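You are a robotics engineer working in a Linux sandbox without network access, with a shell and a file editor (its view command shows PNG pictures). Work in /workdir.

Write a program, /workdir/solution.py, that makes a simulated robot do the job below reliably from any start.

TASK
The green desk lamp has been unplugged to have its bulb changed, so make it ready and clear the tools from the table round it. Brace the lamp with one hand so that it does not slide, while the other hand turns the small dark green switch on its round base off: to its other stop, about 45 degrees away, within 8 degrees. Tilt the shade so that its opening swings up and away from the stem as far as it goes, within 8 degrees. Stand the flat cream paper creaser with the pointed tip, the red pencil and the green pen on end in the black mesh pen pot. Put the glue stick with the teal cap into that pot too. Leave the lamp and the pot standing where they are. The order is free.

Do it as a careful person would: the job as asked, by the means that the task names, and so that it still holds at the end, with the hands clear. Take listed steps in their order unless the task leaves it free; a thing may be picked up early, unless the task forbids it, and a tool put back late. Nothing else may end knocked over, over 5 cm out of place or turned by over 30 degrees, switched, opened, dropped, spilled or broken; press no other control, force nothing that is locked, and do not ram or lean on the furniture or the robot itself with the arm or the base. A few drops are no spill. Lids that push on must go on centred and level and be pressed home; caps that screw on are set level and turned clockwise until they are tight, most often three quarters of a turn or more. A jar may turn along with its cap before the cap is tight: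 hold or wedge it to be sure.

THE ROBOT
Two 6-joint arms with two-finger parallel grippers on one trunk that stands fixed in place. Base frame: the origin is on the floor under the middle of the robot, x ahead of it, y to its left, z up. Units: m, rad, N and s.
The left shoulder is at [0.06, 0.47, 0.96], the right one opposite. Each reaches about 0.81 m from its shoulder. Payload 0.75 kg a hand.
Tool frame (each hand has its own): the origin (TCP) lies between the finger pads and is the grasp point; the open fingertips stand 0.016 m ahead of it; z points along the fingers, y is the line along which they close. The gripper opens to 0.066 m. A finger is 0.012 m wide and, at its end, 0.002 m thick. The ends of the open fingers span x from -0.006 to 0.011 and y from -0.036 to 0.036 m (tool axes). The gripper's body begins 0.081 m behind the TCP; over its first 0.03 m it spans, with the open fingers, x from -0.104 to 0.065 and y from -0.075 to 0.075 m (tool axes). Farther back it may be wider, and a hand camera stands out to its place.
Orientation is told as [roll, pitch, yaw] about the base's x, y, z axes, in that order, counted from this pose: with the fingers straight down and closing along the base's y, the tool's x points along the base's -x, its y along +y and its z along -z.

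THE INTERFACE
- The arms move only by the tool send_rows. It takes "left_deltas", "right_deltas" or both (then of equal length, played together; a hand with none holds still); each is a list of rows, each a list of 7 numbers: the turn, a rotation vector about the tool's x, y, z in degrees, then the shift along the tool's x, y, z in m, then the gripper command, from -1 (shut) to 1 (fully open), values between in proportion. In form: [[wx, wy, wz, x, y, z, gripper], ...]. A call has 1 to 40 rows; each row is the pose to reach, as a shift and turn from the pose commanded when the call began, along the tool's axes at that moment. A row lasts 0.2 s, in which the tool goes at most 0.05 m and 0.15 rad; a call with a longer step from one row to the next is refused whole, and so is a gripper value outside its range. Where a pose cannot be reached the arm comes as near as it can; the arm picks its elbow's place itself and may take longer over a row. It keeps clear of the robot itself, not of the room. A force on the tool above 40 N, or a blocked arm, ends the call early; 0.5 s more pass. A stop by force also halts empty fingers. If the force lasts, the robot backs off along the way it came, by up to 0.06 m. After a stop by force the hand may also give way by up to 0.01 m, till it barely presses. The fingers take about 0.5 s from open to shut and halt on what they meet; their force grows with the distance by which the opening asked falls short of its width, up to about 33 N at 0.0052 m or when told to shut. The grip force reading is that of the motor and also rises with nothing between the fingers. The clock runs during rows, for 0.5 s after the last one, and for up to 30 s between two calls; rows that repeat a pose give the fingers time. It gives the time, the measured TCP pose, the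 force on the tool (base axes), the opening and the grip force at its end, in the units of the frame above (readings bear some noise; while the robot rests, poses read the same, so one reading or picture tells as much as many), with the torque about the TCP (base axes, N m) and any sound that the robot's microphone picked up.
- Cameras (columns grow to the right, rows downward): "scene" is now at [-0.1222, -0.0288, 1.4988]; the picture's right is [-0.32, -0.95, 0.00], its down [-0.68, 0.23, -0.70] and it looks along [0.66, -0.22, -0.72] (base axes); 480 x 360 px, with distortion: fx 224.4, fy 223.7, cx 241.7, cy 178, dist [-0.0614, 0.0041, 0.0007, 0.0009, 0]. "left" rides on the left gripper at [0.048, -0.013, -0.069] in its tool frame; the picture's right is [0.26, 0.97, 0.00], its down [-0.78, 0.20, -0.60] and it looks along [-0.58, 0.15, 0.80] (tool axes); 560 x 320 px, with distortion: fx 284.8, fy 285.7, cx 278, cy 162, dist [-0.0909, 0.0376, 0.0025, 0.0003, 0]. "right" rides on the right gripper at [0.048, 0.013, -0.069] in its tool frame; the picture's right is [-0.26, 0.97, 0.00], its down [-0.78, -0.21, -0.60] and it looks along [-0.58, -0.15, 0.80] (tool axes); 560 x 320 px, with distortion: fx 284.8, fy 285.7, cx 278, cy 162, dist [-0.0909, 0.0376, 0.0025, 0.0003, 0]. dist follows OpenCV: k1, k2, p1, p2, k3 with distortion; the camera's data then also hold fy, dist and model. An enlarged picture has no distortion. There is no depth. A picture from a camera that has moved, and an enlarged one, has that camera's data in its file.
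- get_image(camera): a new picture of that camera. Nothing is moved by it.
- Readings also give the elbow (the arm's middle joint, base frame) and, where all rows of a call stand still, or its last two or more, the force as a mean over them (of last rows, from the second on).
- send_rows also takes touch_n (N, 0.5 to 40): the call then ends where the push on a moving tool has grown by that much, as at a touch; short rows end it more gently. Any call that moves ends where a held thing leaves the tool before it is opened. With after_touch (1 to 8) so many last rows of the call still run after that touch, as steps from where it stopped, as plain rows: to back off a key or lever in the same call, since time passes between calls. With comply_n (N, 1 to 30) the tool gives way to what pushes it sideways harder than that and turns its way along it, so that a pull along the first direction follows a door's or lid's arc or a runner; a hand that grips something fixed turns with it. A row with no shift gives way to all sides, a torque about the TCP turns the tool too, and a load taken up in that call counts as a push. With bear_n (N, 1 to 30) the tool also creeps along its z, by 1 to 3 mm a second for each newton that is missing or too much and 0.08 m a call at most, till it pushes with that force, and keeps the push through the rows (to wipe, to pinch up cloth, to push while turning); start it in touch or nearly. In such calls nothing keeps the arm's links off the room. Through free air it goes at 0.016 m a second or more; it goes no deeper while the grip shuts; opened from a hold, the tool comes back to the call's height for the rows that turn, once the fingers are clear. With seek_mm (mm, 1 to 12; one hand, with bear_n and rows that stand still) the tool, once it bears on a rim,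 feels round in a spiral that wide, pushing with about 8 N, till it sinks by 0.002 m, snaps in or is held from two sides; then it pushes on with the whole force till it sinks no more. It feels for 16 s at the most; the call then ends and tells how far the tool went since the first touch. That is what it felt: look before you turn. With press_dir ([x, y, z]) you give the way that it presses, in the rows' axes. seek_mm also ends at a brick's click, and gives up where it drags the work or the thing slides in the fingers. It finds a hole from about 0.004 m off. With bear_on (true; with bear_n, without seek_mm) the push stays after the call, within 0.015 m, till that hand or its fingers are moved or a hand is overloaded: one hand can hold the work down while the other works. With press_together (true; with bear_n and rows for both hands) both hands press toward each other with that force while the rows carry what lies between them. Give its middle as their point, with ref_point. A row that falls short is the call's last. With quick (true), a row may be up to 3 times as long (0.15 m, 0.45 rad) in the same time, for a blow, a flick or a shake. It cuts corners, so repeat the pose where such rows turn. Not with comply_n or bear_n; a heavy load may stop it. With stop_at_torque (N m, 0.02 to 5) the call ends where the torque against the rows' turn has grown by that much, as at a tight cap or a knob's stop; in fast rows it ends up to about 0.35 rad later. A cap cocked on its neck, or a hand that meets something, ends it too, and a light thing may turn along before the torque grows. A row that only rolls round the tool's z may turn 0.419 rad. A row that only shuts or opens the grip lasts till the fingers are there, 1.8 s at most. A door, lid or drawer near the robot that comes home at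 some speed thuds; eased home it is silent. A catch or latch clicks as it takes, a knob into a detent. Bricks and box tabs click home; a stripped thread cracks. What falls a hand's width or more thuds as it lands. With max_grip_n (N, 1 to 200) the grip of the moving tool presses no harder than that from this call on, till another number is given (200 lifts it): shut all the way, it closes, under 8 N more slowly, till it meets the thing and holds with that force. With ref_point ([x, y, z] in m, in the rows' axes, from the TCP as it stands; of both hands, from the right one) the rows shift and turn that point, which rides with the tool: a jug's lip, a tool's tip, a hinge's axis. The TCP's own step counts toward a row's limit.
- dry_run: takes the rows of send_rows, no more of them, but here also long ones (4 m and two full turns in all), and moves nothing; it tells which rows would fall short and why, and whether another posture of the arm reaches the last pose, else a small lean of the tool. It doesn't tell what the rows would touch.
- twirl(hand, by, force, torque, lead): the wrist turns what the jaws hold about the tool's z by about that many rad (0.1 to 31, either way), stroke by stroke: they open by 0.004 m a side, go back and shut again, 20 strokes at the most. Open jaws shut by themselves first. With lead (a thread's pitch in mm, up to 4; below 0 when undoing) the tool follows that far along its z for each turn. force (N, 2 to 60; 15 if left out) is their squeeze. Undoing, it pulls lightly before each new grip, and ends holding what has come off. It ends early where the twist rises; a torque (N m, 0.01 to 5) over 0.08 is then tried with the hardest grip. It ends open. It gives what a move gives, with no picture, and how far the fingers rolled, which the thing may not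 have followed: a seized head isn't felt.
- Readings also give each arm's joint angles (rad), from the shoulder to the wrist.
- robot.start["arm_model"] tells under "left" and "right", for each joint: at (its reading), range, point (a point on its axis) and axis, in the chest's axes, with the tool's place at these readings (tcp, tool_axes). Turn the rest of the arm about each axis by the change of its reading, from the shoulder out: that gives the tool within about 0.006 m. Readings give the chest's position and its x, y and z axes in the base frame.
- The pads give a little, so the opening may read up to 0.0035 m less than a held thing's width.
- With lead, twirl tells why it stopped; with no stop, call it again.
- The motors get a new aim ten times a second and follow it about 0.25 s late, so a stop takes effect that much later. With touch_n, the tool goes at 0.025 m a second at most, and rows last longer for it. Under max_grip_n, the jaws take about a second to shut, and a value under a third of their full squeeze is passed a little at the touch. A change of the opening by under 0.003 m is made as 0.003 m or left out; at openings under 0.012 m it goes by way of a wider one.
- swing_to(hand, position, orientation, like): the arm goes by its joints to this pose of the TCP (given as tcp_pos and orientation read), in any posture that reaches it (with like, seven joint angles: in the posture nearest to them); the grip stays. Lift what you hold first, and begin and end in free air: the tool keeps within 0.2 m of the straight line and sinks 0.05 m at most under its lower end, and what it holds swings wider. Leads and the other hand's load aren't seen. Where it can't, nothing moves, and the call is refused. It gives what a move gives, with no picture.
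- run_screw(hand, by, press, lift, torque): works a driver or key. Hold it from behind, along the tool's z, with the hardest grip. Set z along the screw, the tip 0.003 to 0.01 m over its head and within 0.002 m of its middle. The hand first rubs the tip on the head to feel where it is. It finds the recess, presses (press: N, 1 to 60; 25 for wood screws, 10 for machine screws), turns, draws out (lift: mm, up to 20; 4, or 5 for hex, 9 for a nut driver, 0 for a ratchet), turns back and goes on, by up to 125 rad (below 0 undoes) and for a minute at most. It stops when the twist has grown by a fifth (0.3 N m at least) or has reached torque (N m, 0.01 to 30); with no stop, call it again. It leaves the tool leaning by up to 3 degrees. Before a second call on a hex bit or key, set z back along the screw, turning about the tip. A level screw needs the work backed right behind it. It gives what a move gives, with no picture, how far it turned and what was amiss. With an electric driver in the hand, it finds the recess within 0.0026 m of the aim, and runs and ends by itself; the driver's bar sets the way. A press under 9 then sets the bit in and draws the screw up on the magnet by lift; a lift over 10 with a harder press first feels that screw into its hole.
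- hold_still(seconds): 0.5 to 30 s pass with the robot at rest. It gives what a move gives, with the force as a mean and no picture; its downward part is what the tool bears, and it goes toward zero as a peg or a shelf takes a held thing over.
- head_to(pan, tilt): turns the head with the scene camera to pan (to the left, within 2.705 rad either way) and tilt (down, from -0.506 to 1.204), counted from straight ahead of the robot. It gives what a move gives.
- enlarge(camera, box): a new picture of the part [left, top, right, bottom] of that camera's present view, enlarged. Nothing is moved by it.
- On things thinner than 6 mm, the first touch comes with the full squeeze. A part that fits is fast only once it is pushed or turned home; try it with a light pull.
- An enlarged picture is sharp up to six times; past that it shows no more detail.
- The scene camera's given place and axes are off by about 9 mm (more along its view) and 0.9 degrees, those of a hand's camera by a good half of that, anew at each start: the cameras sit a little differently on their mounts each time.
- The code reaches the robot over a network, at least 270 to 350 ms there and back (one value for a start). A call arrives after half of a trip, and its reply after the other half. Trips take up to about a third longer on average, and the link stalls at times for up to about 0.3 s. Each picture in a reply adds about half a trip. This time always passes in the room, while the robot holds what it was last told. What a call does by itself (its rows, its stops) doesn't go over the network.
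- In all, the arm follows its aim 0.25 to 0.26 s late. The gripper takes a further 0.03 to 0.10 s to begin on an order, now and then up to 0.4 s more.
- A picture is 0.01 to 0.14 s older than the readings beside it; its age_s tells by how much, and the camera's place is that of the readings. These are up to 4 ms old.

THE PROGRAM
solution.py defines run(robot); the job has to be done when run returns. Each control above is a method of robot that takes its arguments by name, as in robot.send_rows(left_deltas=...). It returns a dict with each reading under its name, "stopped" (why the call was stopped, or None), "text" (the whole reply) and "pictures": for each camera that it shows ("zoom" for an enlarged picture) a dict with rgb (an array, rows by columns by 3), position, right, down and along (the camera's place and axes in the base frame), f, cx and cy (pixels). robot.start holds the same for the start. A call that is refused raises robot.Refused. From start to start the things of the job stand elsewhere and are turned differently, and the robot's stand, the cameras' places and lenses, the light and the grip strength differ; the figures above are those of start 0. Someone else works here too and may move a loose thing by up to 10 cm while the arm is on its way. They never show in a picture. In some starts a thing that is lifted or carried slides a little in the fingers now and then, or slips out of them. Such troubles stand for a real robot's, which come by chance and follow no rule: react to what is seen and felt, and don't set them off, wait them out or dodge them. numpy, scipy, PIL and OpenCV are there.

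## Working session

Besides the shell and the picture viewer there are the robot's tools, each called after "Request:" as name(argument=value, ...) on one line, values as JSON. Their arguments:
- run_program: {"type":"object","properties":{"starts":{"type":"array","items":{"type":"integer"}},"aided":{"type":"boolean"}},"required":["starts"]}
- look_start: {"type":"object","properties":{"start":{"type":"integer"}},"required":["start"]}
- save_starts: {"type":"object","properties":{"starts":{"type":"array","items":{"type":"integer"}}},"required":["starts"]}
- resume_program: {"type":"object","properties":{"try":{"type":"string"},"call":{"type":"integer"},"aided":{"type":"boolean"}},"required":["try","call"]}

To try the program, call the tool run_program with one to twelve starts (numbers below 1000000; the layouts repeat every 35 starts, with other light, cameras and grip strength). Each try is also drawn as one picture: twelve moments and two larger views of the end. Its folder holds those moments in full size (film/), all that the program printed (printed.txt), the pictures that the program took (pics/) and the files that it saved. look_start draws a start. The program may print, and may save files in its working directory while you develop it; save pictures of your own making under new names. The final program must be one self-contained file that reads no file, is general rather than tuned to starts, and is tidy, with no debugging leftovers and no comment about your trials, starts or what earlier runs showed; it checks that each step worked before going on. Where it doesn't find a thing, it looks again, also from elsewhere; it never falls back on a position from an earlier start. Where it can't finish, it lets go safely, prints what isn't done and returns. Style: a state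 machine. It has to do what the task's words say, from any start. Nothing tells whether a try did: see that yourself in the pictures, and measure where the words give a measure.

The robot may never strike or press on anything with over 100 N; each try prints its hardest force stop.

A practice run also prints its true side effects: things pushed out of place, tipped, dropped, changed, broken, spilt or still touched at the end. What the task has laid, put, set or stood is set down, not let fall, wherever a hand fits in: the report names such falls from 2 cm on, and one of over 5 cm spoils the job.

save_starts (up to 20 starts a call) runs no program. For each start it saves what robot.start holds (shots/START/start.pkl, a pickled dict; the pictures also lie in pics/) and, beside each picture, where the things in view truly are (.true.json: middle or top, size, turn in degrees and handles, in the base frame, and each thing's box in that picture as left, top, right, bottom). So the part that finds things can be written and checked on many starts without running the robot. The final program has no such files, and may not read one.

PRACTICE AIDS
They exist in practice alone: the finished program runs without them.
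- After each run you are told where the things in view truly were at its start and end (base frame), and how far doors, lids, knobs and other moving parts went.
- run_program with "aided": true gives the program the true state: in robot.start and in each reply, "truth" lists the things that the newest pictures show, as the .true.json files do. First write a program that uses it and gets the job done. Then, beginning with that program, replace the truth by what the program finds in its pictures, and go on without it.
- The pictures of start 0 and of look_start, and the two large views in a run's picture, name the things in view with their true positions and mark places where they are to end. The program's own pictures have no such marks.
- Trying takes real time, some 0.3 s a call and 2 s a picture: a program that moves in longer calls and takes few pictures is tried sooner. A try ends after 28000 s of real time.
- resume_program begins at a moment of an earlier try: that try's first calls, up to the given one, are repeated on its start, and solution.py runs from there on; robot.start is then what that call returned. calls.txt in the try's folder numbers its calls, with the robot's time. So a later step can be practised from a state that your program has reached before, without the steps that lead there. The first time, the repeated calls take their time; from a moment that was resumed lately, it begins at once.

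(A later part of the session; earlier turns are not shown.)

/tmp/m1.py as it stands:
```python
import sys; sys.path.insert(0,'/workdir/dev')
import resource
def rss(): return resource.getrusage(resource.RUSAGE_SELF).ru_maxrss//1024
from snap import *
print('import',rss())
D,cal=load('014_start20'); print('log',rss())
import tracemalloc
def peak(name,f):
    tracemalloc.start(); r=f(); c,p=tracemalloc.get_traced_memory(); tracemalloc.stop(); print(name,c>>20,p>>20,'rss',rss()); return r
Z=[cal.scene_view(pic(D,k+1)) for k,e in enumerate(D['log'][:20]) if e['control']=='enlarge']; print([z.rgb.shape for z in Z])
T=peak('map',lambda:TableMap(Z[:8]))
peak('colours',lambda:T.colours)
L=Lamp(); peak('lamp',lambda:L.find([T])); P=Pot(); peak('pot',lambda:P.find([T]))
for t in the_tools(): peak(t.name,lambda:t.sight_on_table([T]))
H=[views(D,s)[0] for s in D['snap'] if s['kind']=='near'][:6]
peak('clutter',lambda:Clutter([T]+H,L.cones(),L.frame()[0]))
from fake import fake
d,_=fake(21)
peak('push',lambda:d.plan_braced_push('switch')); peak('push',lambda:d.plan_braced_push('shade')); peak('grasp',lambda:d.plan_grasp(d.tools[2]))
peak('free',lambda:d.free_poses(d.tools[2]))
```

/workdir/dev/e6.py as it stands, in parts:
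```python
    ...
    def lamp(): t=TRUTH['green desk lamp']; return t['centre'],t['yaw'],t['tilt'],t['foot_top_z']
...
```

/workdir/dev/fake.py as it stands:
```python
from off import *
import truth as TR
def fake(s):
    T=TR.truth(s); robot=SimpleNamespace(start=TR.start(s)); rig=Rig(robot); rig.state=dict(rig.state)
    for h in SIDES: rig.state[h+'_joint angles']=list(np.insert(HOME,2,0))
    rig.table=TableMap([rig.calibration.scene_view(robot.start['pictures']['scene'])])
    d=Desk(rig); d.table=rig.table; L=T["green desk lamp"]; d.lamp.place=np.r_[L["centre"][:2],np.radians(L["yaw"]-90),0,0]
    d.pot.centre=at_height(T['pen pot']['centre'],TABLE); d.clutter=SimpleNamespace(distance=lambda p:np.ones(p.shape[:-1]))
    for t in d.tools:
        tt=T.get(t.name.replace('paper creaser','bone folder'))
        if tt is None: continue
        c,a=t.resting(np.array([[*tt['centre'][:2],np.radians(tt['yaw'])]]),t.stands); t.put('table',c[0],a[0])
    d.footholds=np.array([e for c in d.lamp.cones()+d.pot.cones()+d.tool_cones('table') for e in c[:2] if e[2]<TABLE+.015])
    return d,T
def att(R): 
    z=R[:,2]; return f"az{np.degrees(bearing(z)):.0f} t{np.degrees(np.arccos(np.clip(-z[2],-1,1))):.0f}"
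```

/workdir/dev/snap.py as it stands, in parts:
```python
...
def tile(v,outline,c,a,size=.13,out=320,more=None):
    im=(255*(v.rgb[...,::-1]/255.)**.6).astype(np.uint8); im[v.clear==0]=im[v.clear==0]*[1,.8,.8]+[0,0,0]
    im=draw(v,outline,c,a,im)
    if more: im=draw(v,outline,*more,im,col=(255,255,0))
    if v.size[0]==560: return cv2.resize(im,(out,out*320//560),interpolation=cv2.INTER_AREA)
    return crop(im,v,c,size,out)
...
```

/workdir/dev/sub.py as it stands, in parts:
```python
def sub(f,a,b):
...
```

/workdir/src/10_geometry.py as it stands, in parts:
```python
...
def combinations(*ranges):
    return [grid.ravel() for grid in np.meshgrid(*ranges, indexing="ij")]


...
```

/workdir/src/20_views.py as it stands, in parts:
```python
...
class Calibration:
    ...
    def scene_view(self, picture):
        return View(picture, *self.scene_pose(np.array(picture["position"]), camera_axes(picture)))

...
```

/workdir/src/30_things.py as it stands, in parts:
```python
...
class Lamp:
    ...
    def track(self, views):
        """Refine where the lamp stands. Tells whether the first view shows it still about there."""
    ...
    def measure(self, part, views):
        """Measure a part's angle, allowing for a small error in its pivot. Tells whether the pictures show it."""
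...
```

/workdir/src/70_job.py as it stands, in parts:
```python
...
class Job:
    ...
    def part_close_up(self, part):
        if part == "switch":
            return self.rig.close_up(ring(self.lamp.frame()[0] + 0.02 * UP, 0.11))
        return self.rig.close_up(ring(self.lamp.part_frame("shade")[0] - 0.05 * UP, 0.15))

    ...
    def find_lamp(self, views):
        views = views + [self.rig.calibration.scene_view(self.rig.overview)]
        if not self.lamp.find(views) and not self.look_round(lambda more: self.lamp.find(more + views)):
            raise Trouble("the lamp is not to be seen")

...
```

```bash
cd /workdir && cat src/60_plans.py; cat dev/sub.py; cat dev/c7.py; cat dev/rec.py
```

```text
# ---------------------------------------------------------------- planning the steps

ATTITUDES = np.r_[leaning(0.0, 0.0, np.radians(np.arange(0, 360, 15))),
                  leaning(*np.radians(combinations(np.arange(0, 360, 15), np.arange(15, 106, 15),
                                                   np.arange(0, 360, 22.5))))]
YAWS = np.radians(np.arange(0, 360, 20))
# The shut fingers' ends, finely, for working out where they touch a thing.
PUSHER = np.array([(3.5 - 0.08 * depth + way * (3 - 0.09 * depth), 0, 16 - depth, 1.6 + 0.38 * depth)
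                   for depth in np.arange(1.5, 28, 2.5) for way in (-1, 1)]) / 1000
# Where along the part to push, how far the aim may be off, how far to go past the stop,
# and pairs of an offset along the hinge and how far the fingers reach past the aim.
PUSHES = {"switch": (0.029, 0.0035, np.radians(9), [(0, 0.002), (0, 0.011)]),
          "shade": (0.085, 0.007, np.radians(4), [(offset, 0.002) for offset in (-0.03, -0.015, 0, 0.015, 0.03)])}
# How far back the hand waits.
HOVER = 0.055
# By how much the fingers are wider than a thing when they come, when they come where room is short, and when they go.
COMING, SQUEEZING_IN, GOING = 0.021, 0.008, 0.014


class Plan(SimpleNamespace):
    """A way for one arm: at least the arm, joint angles q of its main poses, and its merit."""


def best_plans(arm, q, merits, count=1, **more):
    """The best few ways that differ from each other."""
    order, plans = np.argsort(-merits)[:np.isfinite(merits).sum()], []
    while len(order) and len(plans) < count:
        k = order[0]
        plans.append(Plan(arm=arm, q=q[k], merit=merits[k], **{name: values[k] for name, values in more.items()}))
        order = order[travel(q[order, -1], q[k, -1]) > 0.06]
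    return plans


def best_of(plans, failure):
    if not plans:
        raise Trouble(failure)
    return max(plans, key=lambda plan: plan.merit)


def hand_for(grip, centre, tool_axes):
    """The hand's pose that has a tool at this pose, raised if the fingertips would be in the table."""
    axes = tool_axes @ np.swapaxes(grip[1], -1, -2)
    tcp = centre - np.einsum("...ij,...j->...i", axes, grip[0])
    lowest = tcp[..., 2] + (axes[..., 2, :] @ FINGERTIP_CORNERS.T).min(-1)
    return tcp + np.multiply.outer(np.maximum(TABLE - lowest, 0), UP), axes


class Desk:
    """What is known of the things on the table, and the plans that follow from it."""

    def __init__(self, rig):
        self.rig, self.arms = rig, list(rig.arms.values())
        self.lamp, self.pot, self.tools = Lamp(), Pot(), the_tools()
        self.table, self.clutter = None, None
        # Points that are known to be on the table, and the cells of its map where a hand's camera has seen bare wood.
        self.footholds, self.bare = np.zeros((0, 3)), False

    def other(self, arm):
        return self.arms[1 - self.arms.index(arm)]

    def tool_cones(self, place, but=None):
        return [cone for tool in self.tools if tool.place == place and tool is not but for cone in tool.cones()]

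    def note_surroundings(self, hand_views):
        """Keep what the first pictures tell of the table and of the things that are no part of the job."""
        tools = self.tool_cones("table")
        known = self.lamp.cones() + self.pot.cones() + tools
        self.clutter = Clutter([self.table] + hand_views, known, self.lamp.frame()[0])
        self.footholds = np.array([end for cone in known for end in cone[:2] if end[2] < TABLE + 0.015])
        for image, seen in (view.resample(self.table.points) for view in hand_views):
            self.bare = self.bare | (seen & wooden(image, warmth=1.55))
        background = self.table.unmasked().hide([cone_corners(*cone) for cone in grown(tools, 0.008)])
        for tool in self.tools:
            tool.background = background if tool.place else None

    def space(self, arm, opening=None, tool=None, grip=None, lamp=None, targets=(), touching=False, alone=False):
        """The room for an arm. A tool is left out of it, and is carried if its pose in the grip is given.

        If touching, the fingertips and that tool may touch the table; they may always touch the targets.
        If alone, the other arm will be out of the way. Till the clutter is known, all things get a wide berth,
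        and a wider one till the cameras are calibrated.
        """
        hand = hand_balls(arm.side, arm.opening() if opening is None else opening)
        carried = hand if grip is None else np.r_[hand, tool.balls(*grip)]
        cones = (self.lamp.cones() if lamp is None else lamp) + self.tool_cones("table", tool)
        if not self.clutter:
            cones = grown(cones, 0.04 if all(self.rig.calibration.matches.values()) else 0.1)
        obstacles = solids(cones) + [self.pot.wall_distance, platform_distance]
        obstacles += [self.other(arm).distance()] * (not alone) + [table_distance] * (not touching)
        doubts = solids(self.tool_cones("pot", tool))
        doubts += [self.clutter.distance if self.clutter else lambda points: points[..., 2] - TABLE - Clutter.HEIGHT]
        working = np.r_[hand[:, 2] > -0.015, np.ones(len(carried) - len(hand), bool)]
        return Space(arm.side, carried, obstacles, solids(targets) + [table_distance] * touching, doubts, working)

    def plan_look(self, arm, target, distance, direction):
        """A posture from which the hand's camera sees a point, about along a direction."""
        position, lens_axes = self.rig.calibration.camera_in_tool(arm.side)
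        rays = ATTITUDES @ lens_axes @ unit([0.0, -0.2, 1])
        tcps = target - distance * rays - ATTITUDES @ position
        strain = travel(inverse(arm.side, tcps, ATTITUDES)[0], HOME)
        bonus = 5 * rays @ unit(direction) - strain
        q, merits = judge(arm.side, tcps[:, None], ATTITUDES[:, None], [self.space(arm, MAX_OPENING)], bonus, 400)
        return best_of(best_plans(arm, q, merits), "there is no place to look from")

    def hidden(self, arm, q, points):
        """The share of these points that the arm in each posture hides from the scene camera."""
        centres, radii = arm_balls(arm.side, q, body_balls(arm.side))
        offsets = centres - self.rig.table.position
        along = offsets @ unit(points - self.rig.table.position).T
        return (length(offsets)[..., None] ** 2 - along ** 2 < radii[:, None] ** 2).any(1).mean(1)

    # The lamp

    def brace_plans(self, arm, part):
        """Ways to take the stem between the fingers, out of the part's way: low for the switch, high for the shade."""
        origin, lamp_axes = self.lamp.frame()
        heights, towards, tilt, roll = combinations(np.arange(0.08, 0.24, 0.025), np.radians(np.arange(0, 360, 12)),
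                                                    np.radians([50, 60, 70, 80, 90]), [0, np.pi])
        stem = np.stack([np.interp(1000 * heights, Lamp.STEM[:, 2], column) for column in Lamp.STEM.T], -1) / 1000
        axes = leaning(towards, tilt, roll)
        tcps = origin + stem @ lamp_axes.T - axes @ [0.0035, 0, 0.002]
        tcps = np.stack([tcps - back * axes[..., 2] for back in (HOVER, HOVER / 2, 0)], 1)
        swept = [cone for angle in np.linspace(0, self.lamp.angles[part], 3, endpoint=False)
                 for cone in self.lamp.part_cones(part, angle)]
        space = self.space(arm, 0.045, lamp=self.lamp.cones() + swept)
        q, merits = judge(arm.side, tcps, axes[:, None], [space] * 3, {"switch": -6, "shade": 8}[part] * heights)
        return best_plans(arm, q, merits, 40, tcps=tcps, axes=axes)

    def touch_points(self, part, angle, axes, offsets, overlaps):
        """TCPs at which shut fingers, coming from behind, just touch a part at an angle; and the way they push."""
        pivot, part_axes = self.lamp.part_frame(part, angle)
        hinge = self.lamp.hinge(part)
        way = unit(np.cross(part_axes[:, 2], hinge))
        aims = pivot + PUSHES[part][0] * part_axes[:, 2] + offsets @ [hinge, np.cross(hinge, way)]
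        tcps = aims - axes @ FINGERTIP + overlaps[:, None] * axes[..., 2] - 0.08 * way
        tips, surfaces = PUSHER[:, :3] @ np.swapaxes(axes, 1, 2), solids(self.lamp.part_cones(part, angle))
        for _ in range(12):
            gap = np.min([surface(tcps[:, None] + tips) - PUSHER[:, 3] for surface in surfaces], (0, 2))
            tcps = tcps + gap[:, None] * way
        return tcps, way

    def push_path(self, part, axes, offsets, overlaps, count):
        """TCPs from a hover to just behind a part, and on with it to its stop."""
        angles = np.linspace(self.lamp.angles[part], -PUSHES[part][2], count)
        touches, ways = zip(*[self.touch_points(part, angle, axes, offsets, overlaps) for angle in angles])
        behind = touches[0] - 2 * PUSHES[part][1] * ways[0]
        return np.stack([behind - HOVER * axes[..., 2], behind, *touches], 1), angles

    def push_plans(self, arm, part):
        """Ways to push a part to its stop that meet it squarely and forgive a small error of aim."""
        reach, error, _, aims = PUSHES[part]
        pivot, part_axes = self.lamp.part_frame(part)
        attitudes = ATTITUDES[inverse(arm.side, pivot + reach * part_axes[:, 2], ATTITUDES)[1] > -0.15]
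        attitude, aim = combinations(np.arange(len(attitudes)), np.arange(len(aims)))
        axes, offsets, overlaps = attitudes[attitude], np.array(aims)[aim] * [1, 0], np.array(aims)[aim, 1]
        tcps, angles = self.push_path(part, axes, offsets, overlaps, 3)
        other_part = "shade" if part == "switch" else "switch"
        rest = self.lamp.base_cones() + self.lamp.stem_cones() + self.lamp.part_cones(other_part)
        spaces = [self.space(arm, 0.0, lamp=rest, targets=self.lamp.part_cones(part, angle))
                  for angle in np.r_[angles[[0, 0]], angles]]
        q, merits = judge(arm.side, tcps, axes[:, None], spaces, most=4000)
        alive = np.flatnonzero(np.isfinite(merits))
        slopes = []
        for k, angle in enumerate(angles):
            for miss in error * np.array([(1, 0), (-1, 0), (0, 1), (0, -1)]):
                moved, way = self.touch_points(part, angle, axes[alive], offsets[alive] + miss, overlaps[alive])
                slopes.append(np.abs((moved - tcps[alive, k + 2]) @ way) / error)
        merits[alive] -= np.where(np.max(slopes, 0) < 2, 1.5 * np.max(slopes, 0) + 2.5 * np.mean(slopes, 0), np.inf)
        return best_plans(arm, q, merits, 25, axes=axes, offsets=offsets, overlaps=overlaps)

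    def plan_braced_push(self, part):
        """A way for one arm to hold the lamp and one for the other to push the part."""
        pairs = []
        for arm in self.arms:
            holder = self.other(arm)
            pushes = self.push_plans(arm, part)
            for brace in self.brace_plans(holder, part) if pushes else []:
                centres, radii = arm_balls(holder.side, brace.q[-1:], hand_balls(holder.side, 0.012))
                for push in pushes:
                    balls = arm_balls(arm.side, push.q, hand_balls(arm.side, 0.0))
                    gap = (balls_distance(centres[0], radii, balls[0]) - balls[1]).min() - 0.012
                    if gap > LEAST_GAP:
                        pairs.append(Plan(brace=brace, push=push,
                                          merit=0.6 * brace.merit + push.merit + merit(1.0, gap)))
        return best_of(pairs, f"the hands can't get at the {part} together")

    # The tools

    def grips(self, tool):
        """Poses in the hand that a tool can be taken with as it stands or lies, and a bonus for each."""
        centre, axes = (part[0] for part in tool.resting(np.zeros((1, 3)), tool.upright()))
        if tool.upright():
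            towards, tilt, roll = combinations(np.radians(np.arange(0, 360, 15)), np.radians([0, 15, 30]), [0, np.pi])
            hand_axes = leaning(towards, tilt, roll)
            tcps = centre + (tool.length - tool.width) / 2 * UP - hand_axes @ [0.0035, 0, 0.008]
        else:
            hold, tilt, roll = combinations(tool.holds, np.radians([-45, -30, -15, 0, 15, 30, 45]), [0, np.pi])
            hand_axes = leaning(0 * tilt, tilt, roll)
            tcps = centre + np.outer(hold, [1, 0, 0]) - hand_axes @ PADS
            tcps[:, 2] = TABLE + max(0.0, tool.thickness / 2 - 0.007) - (hand_axes[:, 2] @ FINGERTIP_CORNERS.T).min(1)
        return relative(tcps, hand_axes, centre, axes), -0.5 * np.abs(tilt)

    def table_ways(self, arm, tool, grip, centre, tool_axes, bonus, slack=COMING):
        """Ways from a hover down to a tool on the table and up with it, for many grips or for many poses."""
        tcps, axes = hand_for(grip, centre, tool_axes)
        back = -HOVER * axes[..., 2]
        tcps = np.stack([tcps + back, tcps + back / 2, tcps, tcps + 0.03 * UP, tcps + 0.06 * UP], 1)
        spaces = [self.space(arm, tool.width + slack, tool, touching=True, alone=True)] * 3
        spaces += [self.space(arm, tool.width, tool, alone=True)] * 2
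        return judge(arm.side, tcps, axes[:, None], spaces, bonus)

    def plan_lift(self, arm, tool, grip):
        """Steps that take a gripped tool up, first sideways if the cord hangs over it or the table's edge is near."""
        tcp, axes = arm.pose()
        slides = np.r_[[np.zeros(3)], ring(0.005 * UP, 0.02, 8), ring(0.005 * UP, 0.04, 8)]
        tcps = tcp + slides[:, None] * np.c_[[0.6, 1, 1, 1, 1]] + np.outer([0, 0, 0.02, 0.04, 0.06], UP)
        space = self.space(arm, None, tool, grip, touching=True)
        q, merits = judge(arm.side, tcps, axes, [space] * 5, -18 * length(slides))
        best = np.argmax(merits - 0.3 * self.drop_risk(arm, grip, q[:, -1]))
        return [slides[best], 0.055 * UP] if best else [0.06 * UP]

    def insert_plans(self, arm, tool, grip, finely=False, drop=0.005, near=None):
        """The best way to lower a held tool into the pot, the end that is farther from the fingers first."""
        down = grip[1][:, 0] * np.sign((grip[0] - PADS) @ grip[1][:, 0])
        foot = grip[0] + tool.length / 2 * down
        rings = ((0.0, 1), (0.009, 6), (0.018, 12), (0.025, 12)) if finely else ((0.0, 1), (0.018, 6))
        places = np.concatenate([ring(0, radius, count) for radius, count in rings])
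        leans = np.r_[[np.eye(3)], turn(ring(0, 0.16, 6))] if finely else np.eye(3)[None]
        place, lean, spin = combinations(np.arange(len(places)), np.arange(len(leans)),
                                         np.radians(np.arange(0, 360, 15)))
        axes = leans[lean] @ about_z(spin) @ Rotation.align_vectors(-UP, down)[0].as_matrix()
        feet, upward = self.pot.centre + places[place] + (Pot.FLOOR + drop) * UP, leans[lean][..., 2]
        tcps = (feet - axes @ foot)[:, None] + np.array([Pot.HEIGHT + 0.022, 0.08, 0.04, 0])[:, None] * upward[:, None]
        tcps = np.concatenate([tcps, tcps[:, -1:], tcps[:, -1:] + 0.04 * unit(UP - axes[:, None, :, 2])], 1)
        hovers = inverse(arm.side, tcps[:, 0], axes)[0]
        watched = np.concatenate([ring(self.pot.centre + z * UP, 0.03, 4) for z in (0.02, 0.1, 0.15)])
        bonus = -2 * self.hidden(arm, hovers, watched)
        if tool.stands:
            bonus += 1.6 * ramp(length(places[place]), 0, 0.018) - 1.0 - 0.5 * (lean > 0)
        else:
            bonus += 2 * (upward * axes[..., 2])[:, :2].sum(1)
        if near is not None:
            bonus -= 6 * travel(hovers, near)
        spaces = [self.space(arm, tool.width, tool, grip, touching=True)] * 4
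        spaces += [self.space(arm, tool.width + GOING, tool)] * 2
        q, merits = judge(arm.side, tcps, axes[:, None], spaces, bonus, 1200)
        return best_plans(arm, q, merits - 30 * drop, tcps=tcps, axes=axes, feet=feet, upward=upward)

    def gentlest_insert(self, arm, tool, grip, **options):
        """Ways into the pot that set the tool on its floor, or else as near to it as the fingers can get."""
        for drop in (0.005, 0.017, 0.035)[:1 + 2 * tool.stands]:
            plans = self.insert_plans(arm, tool, grip, drop=drop, **options)
            if plans:
                break
        return plans

    def inward(self, points):
        """How far points are behind the table's front edge, which is only known to be before where things have lain."""
        ahead = points[..., None, :] - self.footholds
        return (ahead[..., 0] - 0.06 * np.abs(ahead[..., 1])).max(-1) + 0.015

    def drop_risk(self, arm, grip, q):
        """How bad it would be to lose a held tool in these postures: best is low and well behind the table's edge."""
        tcp, axes, _, _ = forward(arm.side, q)
        centre = tcp + axes @ grip[0]
        return 8 * ramp(self.inward(centre), 0.13, 0.0) ** 2 + 2 * ramp(centre[..., 2] - TABLE, 0.08, 0.3)

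    def free_poses(self, tool):
        """Poses for a tool on bare wood, with a bonus for plain view and for room to the edge and to other things."""
        trials = np.array(combinations(np.arange(0.24, 0.66, 0.025), np.arange(-0.4, 0.42, 0.025), YAWS)).T
        centres, axes = tool.resting(trials, tool.upright())
        points = centres[:, None] + np.linspace(-0.5, 0.5, 7)[:, None] * tool.length * axes[:, None, :, 0]
        cells = tuple(np.moveaxis(self.table.cell(points), -1, 0))
        own = self.table.unmasked().hide([cone_corners(*cone) for cone in grown(tool.cones(), 0.008)])
        in_view = self.table.wood | (own.clear == 0)
        bare = cv2.morphologyEx((in_view | self.bare).astype(np.uint8), cv2.MORPH_CLOSE, np.ones((7, 7), np.uint8))
        others = solids(self.lamp.cones() + self.pot.cones() + self.tool_cones("table", tool))
        room = [PIXEL * cv2.distanceTransform(bare, cv2.DIST_L2, 3)[cells], self.inward(points)]
        room += [distance(points) for distance in others]
        room = np.min(room, (0, 2)) - tool.width / 2
        bonus = 25 * (np.minimum(room, 0.05) - 0.05) - 2 * (1 - in_view[cells].mean(1))
        return centres[room > 0.012], axes[room > 0.012], bonus[room > 0.012]

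    def plan_put_down(self, arm, tool, grip, takers=()):
        """A way to lay a held tool down: nearby, or where one of the takers (arm, grip, merit) can go on with it."""
        centres, axes, bonus = self.free_poses(tool)
        if takers:
            onward = np.max([self.table_ways(taker, tool, its_grip, centres, axes, bonus)[1] + worth
                             for taker, its_grip, worth in takers], 0)
            bonus = onward.reshape(-1, len(YAWS)).max(1).repeat(len(YAWS)) if tool.upright() else onward
        else:
            bonus = bonus - 5 * length(centres - arm.pose()[0])
        q, merits = self.table_ways(arm, tool, grip, centres, axes, bonus)
        return best_plans(arm, q, merits, centre=centres, tool_axes=axes)

    def plan_grasp(self, tool):
        """A grasp from which the tool can go into the pot; its takers are those who do that if this arm can't."""
        (grip_centres, grip_axes), bonus = self.grips(tool)
        grips = list(zip(grip_centres, grip_axes))
        direct, grasps, takers = [], [], []
        for arm in self.arms:
            known = {}
            worth = np.full(len(grips), -np.inf)
            for k, grip in enumerate(grips if length(self.pot.centre - shoulder(arm.side)) < 0.85 else []):
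                key = tuple(np.round(np.r_[500 * grip[0], 20 * grip[1][:, 0]]).astype(int))
                if key not in known:
                    known[key] = max([plan.merit for plan in self.gentlest_insert(arm, tool, grip)], default=-np.inf)
                worth[k] = known[key]
            for slack, cost in ((COMING, 0), (SQUEEZING_IN, 2.5)):
                q, merits = self.table_ways(arm, tool, (grip_centres, grip_axes), tool.centre, tool.axes,
                                            bonus - cost, slack)
                more = {"grip": grips, "opening": [tool.width + slack] * len(grips), "takers": [()] * len(grips)}
                direct += best_plans(arm, q, merits + worth, **more)
                grasps += best_plans(arm, q, merits, 3, **more)
            best_by_tilt = [np.where(bonus == level, worth, -np.inf).argmax()
                            for level in np.unique(bonus[np.isfinite(worth)])]
            takers += [(arm, grips[k], worth[k] + bonus[k]) for k in best_by_tilt]
        if takers and max([plan.merit for plan in direct], default=0) < 3:
            for grasp in sorted(grasps, key=lambda plan: -plan.merit)[:6]:
                direct += [Plan(**dict(vars(grasp), takers=takers, merit=min(grasp.merit, 3) + put.merit - 7.5))
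                           for put in self.plan_put_down(grasp.arm, tool, grasp.grip, takers)]
        return best_of(direct, f"there is no way to get the {tool.name} into the pot")
def sub(f,a,b):
    f='/workdir/src/'+{'G':'10_geometry','V':'20_views','T':'30_things','S':'40_planning','A':'50_arm','P':'60_plans','J':'70_job','R':'../dev/rec'}[f]+'.py'
    s=open(f).read()
    if isinstance(a,tuple):
        i=s.index(a[0]); j=s.index(a[1],i+1); s=s[:i]+b+s[j:]
    else:
        assert s.count(a)==1,(f,a,s.count(a)); s=s.replace(a,b)
    open(f,'w').write(s)
from snap import *
cases=pickle.load(open('c6.pkl','rb'))
def find(self,views,angles):
    centres = spots(views[0], LAMP_GREEN, TABLE + 0.02, 6)
    centre = search(lambda xy, reach: likeness(views[:1], self.BASE, on_table(xy), np.eye(3), 2 * reach), centres[:, :2], [0.004] * 2, 1)
    tilts = np.r_[np.zeros((1, 2)), ring(0, 0.022, 6)[:, :2], ring(0, 0.05, 12)[:, :2]]
    yaw, tilt, angle = combinations(np.arange(-np.pi, np.pi, 0.05), np.arange(len(tilts)), np.radians(angles))
    trials = np.c_[np.tile(centre, (len(yaw), 1)), yaw, tilts[tilt], angle]
    return search(partial(self.score, views), trials, [0.003, 0.003, 0.07, 0.015, 0.015, 0.04], 6)
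for r,c,V,yaw,true,believed in cases[int(sys.argv[1])::2]:
    V=[View(*v) for v in V]; views=[TableMap(V[:2]),V[2]]; L=Lamp(); L.angles['switch']=0 if true<20 else L.angles['switch']; out=[]
    for angles in ([true],[36-true],[0,12,24,36]):
        b=find(L,views,angles); out.append((round((np.degrees(b[2])+90-yaw+180)%360-180),round(np.degrees(b[5])-true),round(L.score(views,b[None],.002)[0],2)))
    print(r,c,round(true),' '.join(f'{a}/{b}/{s}' for a,b,s in out),'BAD' if abs(out[0][0])>8 or abs(out[2][0])>8 else '',flush=True)


# ---- development recorder
import pickle, time, resource
LOG, TRUTH, NOTES, SNAP, DESK = [], {}, [], [], []
def note(*a):
    s = ' '.join(np.array2string(x, precision=3, suppress_small=True) if isinstance(x, np.ndarray) else (f'{x:.2f}' if isinstance(x, float) else str(x)) for x in a)
    NOTES.append('#%d ' % len(LOG) + s)
def mm(v): return str(np.round(np.array(v) * 1000).astype(int).tolist()).replace(' ', '')
def tru(name):
    t = TRUTH.get(name.replace('paper creaser', 'bone folder').replace('switch', 'lamp switch').replace('shade', 'lamp shade'), {})
    return t['now'] if 'now' in t else f"T{mm(t['centre'])} y{t['yaw']:.0f} t{t['tilt']}" if t else ''
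def wrapm(cls, name, after):
    f = getattr(cls, name)
    def g(self, *a, **k):
        r = f(self, *a, **k); after(self, r, *a, **k); return r
    g.__name__ = name; setattr(cls, name, g)
_call = Rig.call
def _logged(self, control, **kw):
    r = _call(self, control, **kw)
    for t in r.get('truth', []): TRUTH[t['name']] = t
    keep = dict(r)
    if 'pictures' in keep: keep['pictures'] = {c: dict(p, rgb=cv2.imencode('.png', p['rgb'])[1]) for c, p in keep['pictures'].items()}
    LOG.append(dict(control=control, kw=kw, reply=keep, state={k: v for k, v in self.state.items() if k not in ('pictures', 'text', 'truth')},
                    cal=(self.calibration.state.copy(), {k: v.copy() for k, v in self.calibration.play.items()})))
    for p in r.get('pictures', {}).values(): p['call'] = len(LOG)
    if r.get('stopped'): note('STOPPED', r['stopped'])
    return r
Rig.call = _logged
_reg = Calibration.register
def _register(self, side, q, *a):
    b = forward(side, q + self.joint_errors(side, q))[0]; ok = _reg(self, side, q, *a)
    note('  look', side, ok, mm(forward(side, q + self.joint_errors(side, q))[0] - b)); return ok
Calibration.register = _register
wrapm(Arm, 'follow', lambda s, r, w, *a, **k: note('   ', s.name[0], mm(s.pose()[0]), 'miss', mm(s.pose()[0] - forward(s.side, np.array(w)[-1])[0]), 'F%.0f' % length(s.rig.state[s.name + '_ft_force']), 'n%d' % len(w)))
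wrapm(Arm, 'set_opening', lambda s, r, o: note('   ', s.name[0], 'open', round(o, 3), s.opening()))
def vs(views): return [(v.picture.get('call'), v.position, v.axes, cv2.imencode('.png', v.clear)[1], None if 'call' in v.picture else dict(v.picture, rgb=cv2.imencode('.jpg', v.rgb)[1])) for v in views]
def seen(kind):
    def f(s, r, views, *a):
        if kind == 'grip': views, a = [views, a[0]], a[1:]
        if hasattr(r, 'centre'):
            note(' ', kind, s.name, 'c%.2f s%.2f' % (r.clarity, r.seen), mm(r.centre), r.axes[:, 0].round(2), mm(r.values * [1, 1, 1, .0573, .0573, 1, 1, 1]) if kind == 'grip' else mm(r.values * [1, 1, .0573]) if kind == 'near' else '', tru(s.name))
            SNAP.append(dict(call=len(LOG), kind=kind, name=s.name, views=vs(views), found=vars(r), args=[getattr(x, 'centre', x) for x in a]))
    return f
for n, k in (('sight_on_table', 'table'), ('sight_nearby', 'near'), ('sight_in_grip', 'grip'), ('sight_in_pot', 'inpot')): wrapm(Tool, n, seen(k))
def _pot(s, r, views):
    note('  pot', r, mm(s.centre), np.array(evidence(views, s.OUTLINE, s.centre, np.eye(3))), tru('pen pot'))
    SNAP.append(dict(call=len(LOG), kind='pot', name='pot', views=vs(views), found=dict(centre=s.centre, axes=np.eye(3))))
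wrapm(Pot, 'find', _pot)
def _meas(s, r, part, views):
    note('  measure', part, r, float(np.degrees(s.angles[part])), tru(part))
    SNAP.append(dict(call=len(LOG), kind='part', name=part, views=vs(views), found=dict(zip(('centre', 'axes'), s.part_frame(part))), place=s.place))
wrapm(Lamp, 'measure', _meas)
wrapm(Lamp, 'track', lambda s, r, v: note('  lamp', r, mm(s.place[:2]), float(np.degrees(s.place[2]) + 90), np.degrees(s.place[3:]).round(1), tru('green desk lamp')))
wrapm(Lamp, 'offset', lambda s, r, *a: note('  offset', mm(r)))
def att(a, q):
    z = forward(a.side, q)[1][:, 2]; return f"{a.name[0]} az{np.degrees(bearing(z)):.0f} t{np.degrees(np.arccos(np.clip(-z[2], -1, 1))):.0f}"
wrapm(Desk, 'plan_grasp', lambda s, r, t: note('  grasp', att(r.arm, r.q[2]), r.merit, 'relay' * bool(r.takers), mm(r.grip[0])))
wrapm(Desk, 'plan_lift', lambda s, r, *a: note('  lift', mm(r[0])))
wrapm(Desk, 'plan_braced_push', lambda s, r, p: note('  push', att(r.push.arm, r.push.q[2]), r.push.merit, r.push.offsets, 'brace', att(r.brace.arm, r.brace.q[2]), r.brace.merit, mm(r.brace.tcps[-1])))
wrapm(Desk, 'gentlest_insert', lambda s, r, arm, *a, **k: k and r and note('  insert', att(arm, r[0].q[3]), r[0].merit, mm(r[0].feet - s.pot.centre), r[0].upward))
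def _state(name):
    f = getattr(Job, name)
    def g(self):
        note('==', name, self.task, 't%.0f' % self.rig.state['clock'], 'cpu%.0f' % time.process_time(), 'mb%d' % (resource.getrusage(0).ru_maxrss >> 10))
        DESK.append(dict(call=len(LOG), state=name, task=self.task, lamp=(self.lamp.place.copy(), dict(self.lamp.angles)), pot=self.pot.centre.copy(),
                         tools=[(t.place, t.centre.copy(), t.axes.copy()) for t in self.desk.tools], joints=[a.joints() for a in self.arms], openings=[a.opening() for a in self.arms],
                         grasp=self.grasp and (self.grasp.arm.name, self.grasp.grip), footholds=self.desk.footholds,
                         table=self.desk.table and (self.desk.table.position, cv2.imencode('.png', self.desk.table.wood.astype(np.uint8))[1])))
        open('notes.txt', 'w').write('\n'.join(NOTES) + '\n')
        try: return f(self)
        except Trouble as e: note('!!', e); raise
    g.__name__ = name; setattr(Job, name, g)
for n in 'calibrate review choose search brace push check_part reach take aim insert release check_pot put_down recover give_up report'.split(): _state(n)
def run(robot):
    job = Job(robot)
    try: job.run()
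    finally:
        open('notes.txt', 'w').write('\n'.join(NOTES) + '\n')
        pickle.dump(dict(log=LOG, snap=SNAP, desk=DESK, start=robot.start, cal=job.rig.calibration.__dict__, truth=TRUTH, overview=job.rig.overview,
                         clutter=job.desk.clutter and np.argwhere(job.desk.clutter.taken)), open('log.pkl', 'wb'))
```

```bash
cd /workdir && ls -d */ | head -30; ls tries 2>/dev/null | tail -30; cat dev/n.sh; cat dev/m1.py
```

```text
dev/
pics/
runs/
shots/
src/
start0/
v/
#!/bin/bash
# notes of run $1 between calls $2 and $3
awk -v a=$2 -v b=$3 '{n=substr($1,2)+0; if(n>=a&&n<=b)print}' /workdir/runs/$1/notes.txt | grep -v -e ' lamp True' -e 'measure shade' ${4:+-e "$4"} | sed 's/  */ /g' | cut -c1-150
import glob,re,numpy as np
for part,stop in (('shade',-35),('switch',0)):
    rows=[]
    for f in sorted(glob.glob('/workdir/runs/0[12]*/notes.txt')):
        r=f.split('/')[-2]
        if int(r[:3])<14: continue
        ms=[(int(a),ok=='True',float(m),float(t)-stop) for a,ok,m,t in re.findall(r'#(\d+) +measure %s (\w+) ([-\d.]+) ([-\d.]+)'%part,open(f).read())]
        late=[m for m in ms if m[3]<25]
        if late: rows.append((r,late))
    print(part)
    print(' '.join(f"{r[9:]}:{l[0][3]:.1f}/"+','.join((f'{m[2]-m[3]:.0f}' if m[1] else 'x') for m in l[:3]) for r,l in rows))
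```

```bash
cd /workdir && ls runs | tail -40 | tr '\n' ' '; echo; grep -c 'measure shade True' runs/02*/notes.txt runs/019*/notes.txt | tr '\n' ' '; echo; grep 'measure shade False' runs/0[12]*/notes.txt | cut -c1-120 | head -30; echo; grep -h 'measure switch' runs/02*/notes.txt runs/019*/notes.txt runs/017*/notes.txt | awk '{print $4,$5,$6}' | tr '\n' ';'; echo; grep -h 'measure shade' runs/0[12]*/notes.txt | awk '$5<-5{print $4,$5,$6}' | tr '\n' ';'
```

```text
016_start31 016_start32 016_start33 017_start11 017_start15 017_start26 017_start27 017_start31 017_start32 018_start105 018_start106 018_start107 018_start108 018_start109 018_start110 018_start111 018_start112 018_start113 019_start105 019_start106 019_start111 019_start112 020_start114 020_start115 020_start116 020_start117 020_start118 020_start119 020_start120 020_start121 020_start140 021_start122 021_start123 021_start124 021_start125 021_start126 021_start127 021_start128 021_start129 021_start156 
runs/020_start114/notes.txt:11 runs/020_start115/notes.txt:10 runs/020_start116/notes.txt:9 runs/020_start117/notes.txt:10 runs/020_start118/notes.txt:10 runs/020_start119/notes.txt:9 runs/020_start120/notes.txt:10 runs/020_start121/notes.txt:2 runs/020_start140/notes.txt:8 runs/021_start122/notes.txt:9 runs/021_start123/notes.txt:10 runs/021_start124/notes.txt:10 runs/021_start125/notes.txt:8 runs/021_start126/notes.txt:10 runs/021_start127/notes.txt:10 runs/021_start128/notes.txt:9 runs/021_start129/notes.txt:5 runs/021_start156/notes.txt:10 runs/019_start105/notes.txt:8 runs/019_start106/notes.txt:10 runs/019_start111/notes.txt:12 runs/019_start112/notes.txt:11 
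runs/011_start2/notes.txt:#21   measure shade False 36.00 0.10
runs/012_start2/notes.txt:#21   measure shade False 36.00 0.10
runs/015_start24/notes.txt:#38   measure shade False 44.04 1.70
runs/015_start24/notes.txt:#171   measure shade False 55.06 -34.80
runs/019_start105/notes.txt:#24   measure shade False 36.00 0.10
runs/021_start129/notes.txt:#144   measure shade False 7.38 -24.50
runs/021_start129/notes.txt:#166   measure shade False 7.38 -23.90
runs/021_start129/notes.txt:#178   measure shade False -8.00 -23.80
runs/021_start129/notes.txt:#210   measure shade False -8.00 -23.80
runs/021_start129/notes.txt:#245   measure shade False -8.00 -23.80
runs/021_start129/notes.txt:#277   measure shade False -8.00 -23.80

True 2.01 -0.00;True 0.86 -0.00;True -2.80 -0.00;True 1.57 -0.00;True 0.76 -0.00;True 1.07 -0.00;True 1.11 -0.00;True 0.74 -0.00;True 1.57 0.20;True 3.71 -0.00;True -4.10 -0.00;True 1.23 -0.00;True 1.28 -0.00;True -5.50 -0.00;True 3.83 -0.00;False 45.00 -0.00;True 5.48 -0.00;True 0.95 -0.00;True 1.14 -0.00;True 1.08 -0.00;True -4.57 -0.00;True 1.26 -0.00;True 0.17 -0.00;True -2.18 -0.00;True -0.12 -0.00;True 0.04 -0.00;True 0.53 -0.00;True 0.74 -0.00;
True -11.13 -34.70;True -11.33 -34.70;True -11.32 -34.70;True -11.51 -34.70;True -11.77 -34.70;True -8.00 -23.80;False -8.00 -23.80;False -8.00 -23.80;False -8.00 -23.80;False -8.00 -23.80;
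```

```bash
cd /workdir/dev && cat > e1.py <<'EOF'
from sub import sub
sub('T', '''        yaw, tilt = combinations(np.arange(-np.pi, np.pi, 0.05), np.arange(len(tilts)))
        trials = np.c_[np.tile(centre, (len(yaw), 1)), yaw, tilts[tilt], np.full(len(yaw), self.angles["shade"])]
''', '''        angles = np.radians([0, 12, 24, 36]) if self.found else [self.angles["shade"]]
        yaw, tilt, angle = combinations(np.arange(-np.pi, np.pi, 0.05), np.arange(len(tilts)), angles)
        trials = np.c_[np.tile(centre, (len(yaw), 1)), yaw, tilts[tilt], angle]
''')
sub('T', '''        if best.clarity * best.seen < 0.3:
            return False
        self.angles[part]''', '''        if best.clarity * best.seen < 0.3 or best.values[0] < -0.13:
            return False
        self.angles[part]''')
sub('J', '''        views = views + [self.rig.calibration.scene_view(self.rig.overview)]
''', '''        views = views + [self.part_close_up("shade") if self.lamp.found
                         else self.rig.calibration.scene_view(self.rig.overview)]
''')
sub('J', '''        if not (self.desk.clutter and self.lamp.track([table, self.part_close_up("shade")])):
            self.find_lamp([table, *hand_views])
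''', '''        shade = self.part_close_up("shade")
        if not (self.desk.clutter and self.lamp.track([table, shade]) and self.lamp.measure("shade", [shade])):
            self.find_lamp([table, *hand_views])
            self.lamp.measure("shade", [self.part_close_up("shade")])
''')
sub('J', '''        self.lamp.measure("shade", [self.part_close_up("shade")])
        pot_views''', '''        pot_views''')
sub('J', '"shade": np.radians(5.5)}', '"shade": np.radians(4)}')
EOF
python3 e1.py && cd .. && sed -n '/def find_lamp/,/def survey_with_pot/p' src/70_job.py; cat dev/c6.py; cat dev/snap.py
```

```text
    def find_lamp(self, views):
        views = views + [self.part_close_up("shade") if self.lamp.found
                         else self.rig.calibration.scene_view(self.rig.overview)]
        if not self.lamp.find(views) and not self.look_round(lambda more: self.lamp.find(more + views)):
            raise Trouble("the lamp is not to be seen")

    def survey(self, hand_views=(), pot_view=None):
        """Find the lamp, the pot and the tools again, those in the pot only if there is a view into it."""
        table, stood = self.fresh_table(), self.pot.centre
        shade = self.part_close_up("shade")
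        if not (self.desk.clutter and self.lamp.track([table, shade]) and self.lamp.measure("shade", [shade])):
            self.find_lamp([table, *hand_views])
            self.lamp.measure("shade", [self.part_close_up("shade")])
        if not self.pot.find([table]):
            self.pot.found = False
            if not self.pot.find([table]) and not self.look_round(self.pot.find):
                raise Trouble("the pot is not to be seen")
        pot_views = [self.pot_close_up(), pot_view] if pot_view else []
        for tool in self.desk.tools:
            if tool.place == "pot" and not pot_view:
                tool.centre = tool.centre + self.pot.centre - stood
            elif not self.locate(tool, [table] + pot_views[1:] * (tool.place != "table"), pot_views) and hand_views:
                self.locate(tool, hand_views)

    def survey_with_pot(self):
from snap import *
import os,re
cases=[]
for r in sorted(os.listdir('/workdir/runs')):
    if not os.path.exists(f'/workdir/runs/{r}/log.pkl') or int(r[:3])<16: continue
    D,cal=load(r); notes=open(f'/workdir/runs/{r}/notes.txt').read()
    ctl=[e['control'] for e in D['log']]; got={}
    for c,ok,ang,tr in re.findall(r'#(\d+) +measure shade (\w+) ([-\d.]+) ([-\d.]+)',notes):
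        c=int(c)
        if ctl[c-4:c]!=['enlarge']*4 or c<45: continue
        T=truth_at(D,c,'green desk lamp'); key=float(tr)<-15
        if T is None or (key in got and r!='021_start129'): continue
        got[key]=1; cal.state=D['log'][c-1]['cal'][0]
        V=[cal.scene_view(pic(D,k)) for k in (c-3,c-2,c-1)]
        cases.append((r,c,[(v.picture,v.position,v.axes) for v in V],T['yaw'],float(tr)+35,float(ang)))
pickle.dump(cases,open('c6.pkl','wb')); print(len(cases))
from off import *
def pic(D,call):
    p=list(D['log'][call-1]['reply']['pictures'].values())[0]; return dict(p,rgb=cv2.imdecode(p['rgb'],1))
def views(D,s):
    return [View(pic(D,c) if c else dict(p,rgb=cv2.imdecode(p['rgb'],1)),pos,ax,cv2.imdecode(cl,0)) for c,pos,ax,cl,p in s['views']]
def truth_at(D,call,name):
    name=name.replace('paper creaser','bone folder').replace('pot','pen pot')
    for e in D['log'][call-1:max(call-4,0):-1]:
        for t in e['reply'].get('truth',[]):
            if t['name']==name: return t
TOOLS={t.name:t for t in the_tools()}
def outline_of(s): return Pot.OUTLINE if s['kind']=='pot' else Lamp.OUTLINES[s['name']] if s['kind']=='part' else TOOLS[s['name']].outline
def tile(v,outline,c,a,size=.13,out=320,more=None):
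    im=(255*(v.rgb[...,::-1]/255.)**.6).astype(np.uint8); im[v.clear==0]=im[v.clear==0]*[1,.8,.8]+[0,0,0]
    im=draw(v,outline,c,a,im)
    if more: im=draw(v,outline,*more,im,col=(255,255,0))
    if v.size[0]==560: return cv2.resize(im,(out,out*320//560),interpolation=cv2.INTER_AREA)
    return crop(im,v,c,size,out)
def show(items,size=.13,cols=4,out=320):
    ims=[]
    for r,call,kind,*name in items:
        D,cal=load(r); s=[s for s in D['snap'] if s['call']==call and s['kind']==kind and (not name or s['name']==name[0])][0]
        V=views(D,s); V=[v for k,v in enumerate(V) if k==0 or s['views'][k][0]!=s['views'][k-1][0]]
        for v in V[:2]:
            im=tile(v,outline_of(s),s['found']['centre'],s['found']['axes'],size,out); cv2.putText(im,f"{r[9:]} #{call}",(3,14),0,.5,(0,255,255),1); ims.append(im)
    mont(ims,'/workdir/v/a.png',cols)
```

```bash
cd /workdir/dev && cat > e2.py <<'EOF'
from sub import sub
sub('J', '''        shade = self.part_close_up("shade")
        if not (self.desk.clutter and self.lamp.track([table, shade]) and self.lamp.measure("shade", [shade])):
''', '''        if not (self.desk.clutter and self.track_lamp(table)):
''')
sub('J', '''    def survey(self, hand_views''', '''    def track_lamp(self, table):
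        """Tells whether the base and the shade are both seen about where they were."""
        shade = self.part_close_up("shade")
        return self.lamp.track([table, shade]) and self.lamp.measure("shade", [shade])

    def survey(self, hand_views''')
EOF
python3 e2.py && cd .. && awk 'length>120' src/*.py; cat src/*.py dev/rec.py > solution.py && python3 -c "import ast;ast.parse(open('solution.py').read())" && python3 -m pyflakes solution.py 2>/dev/null | head
```

```text
(no output)
```

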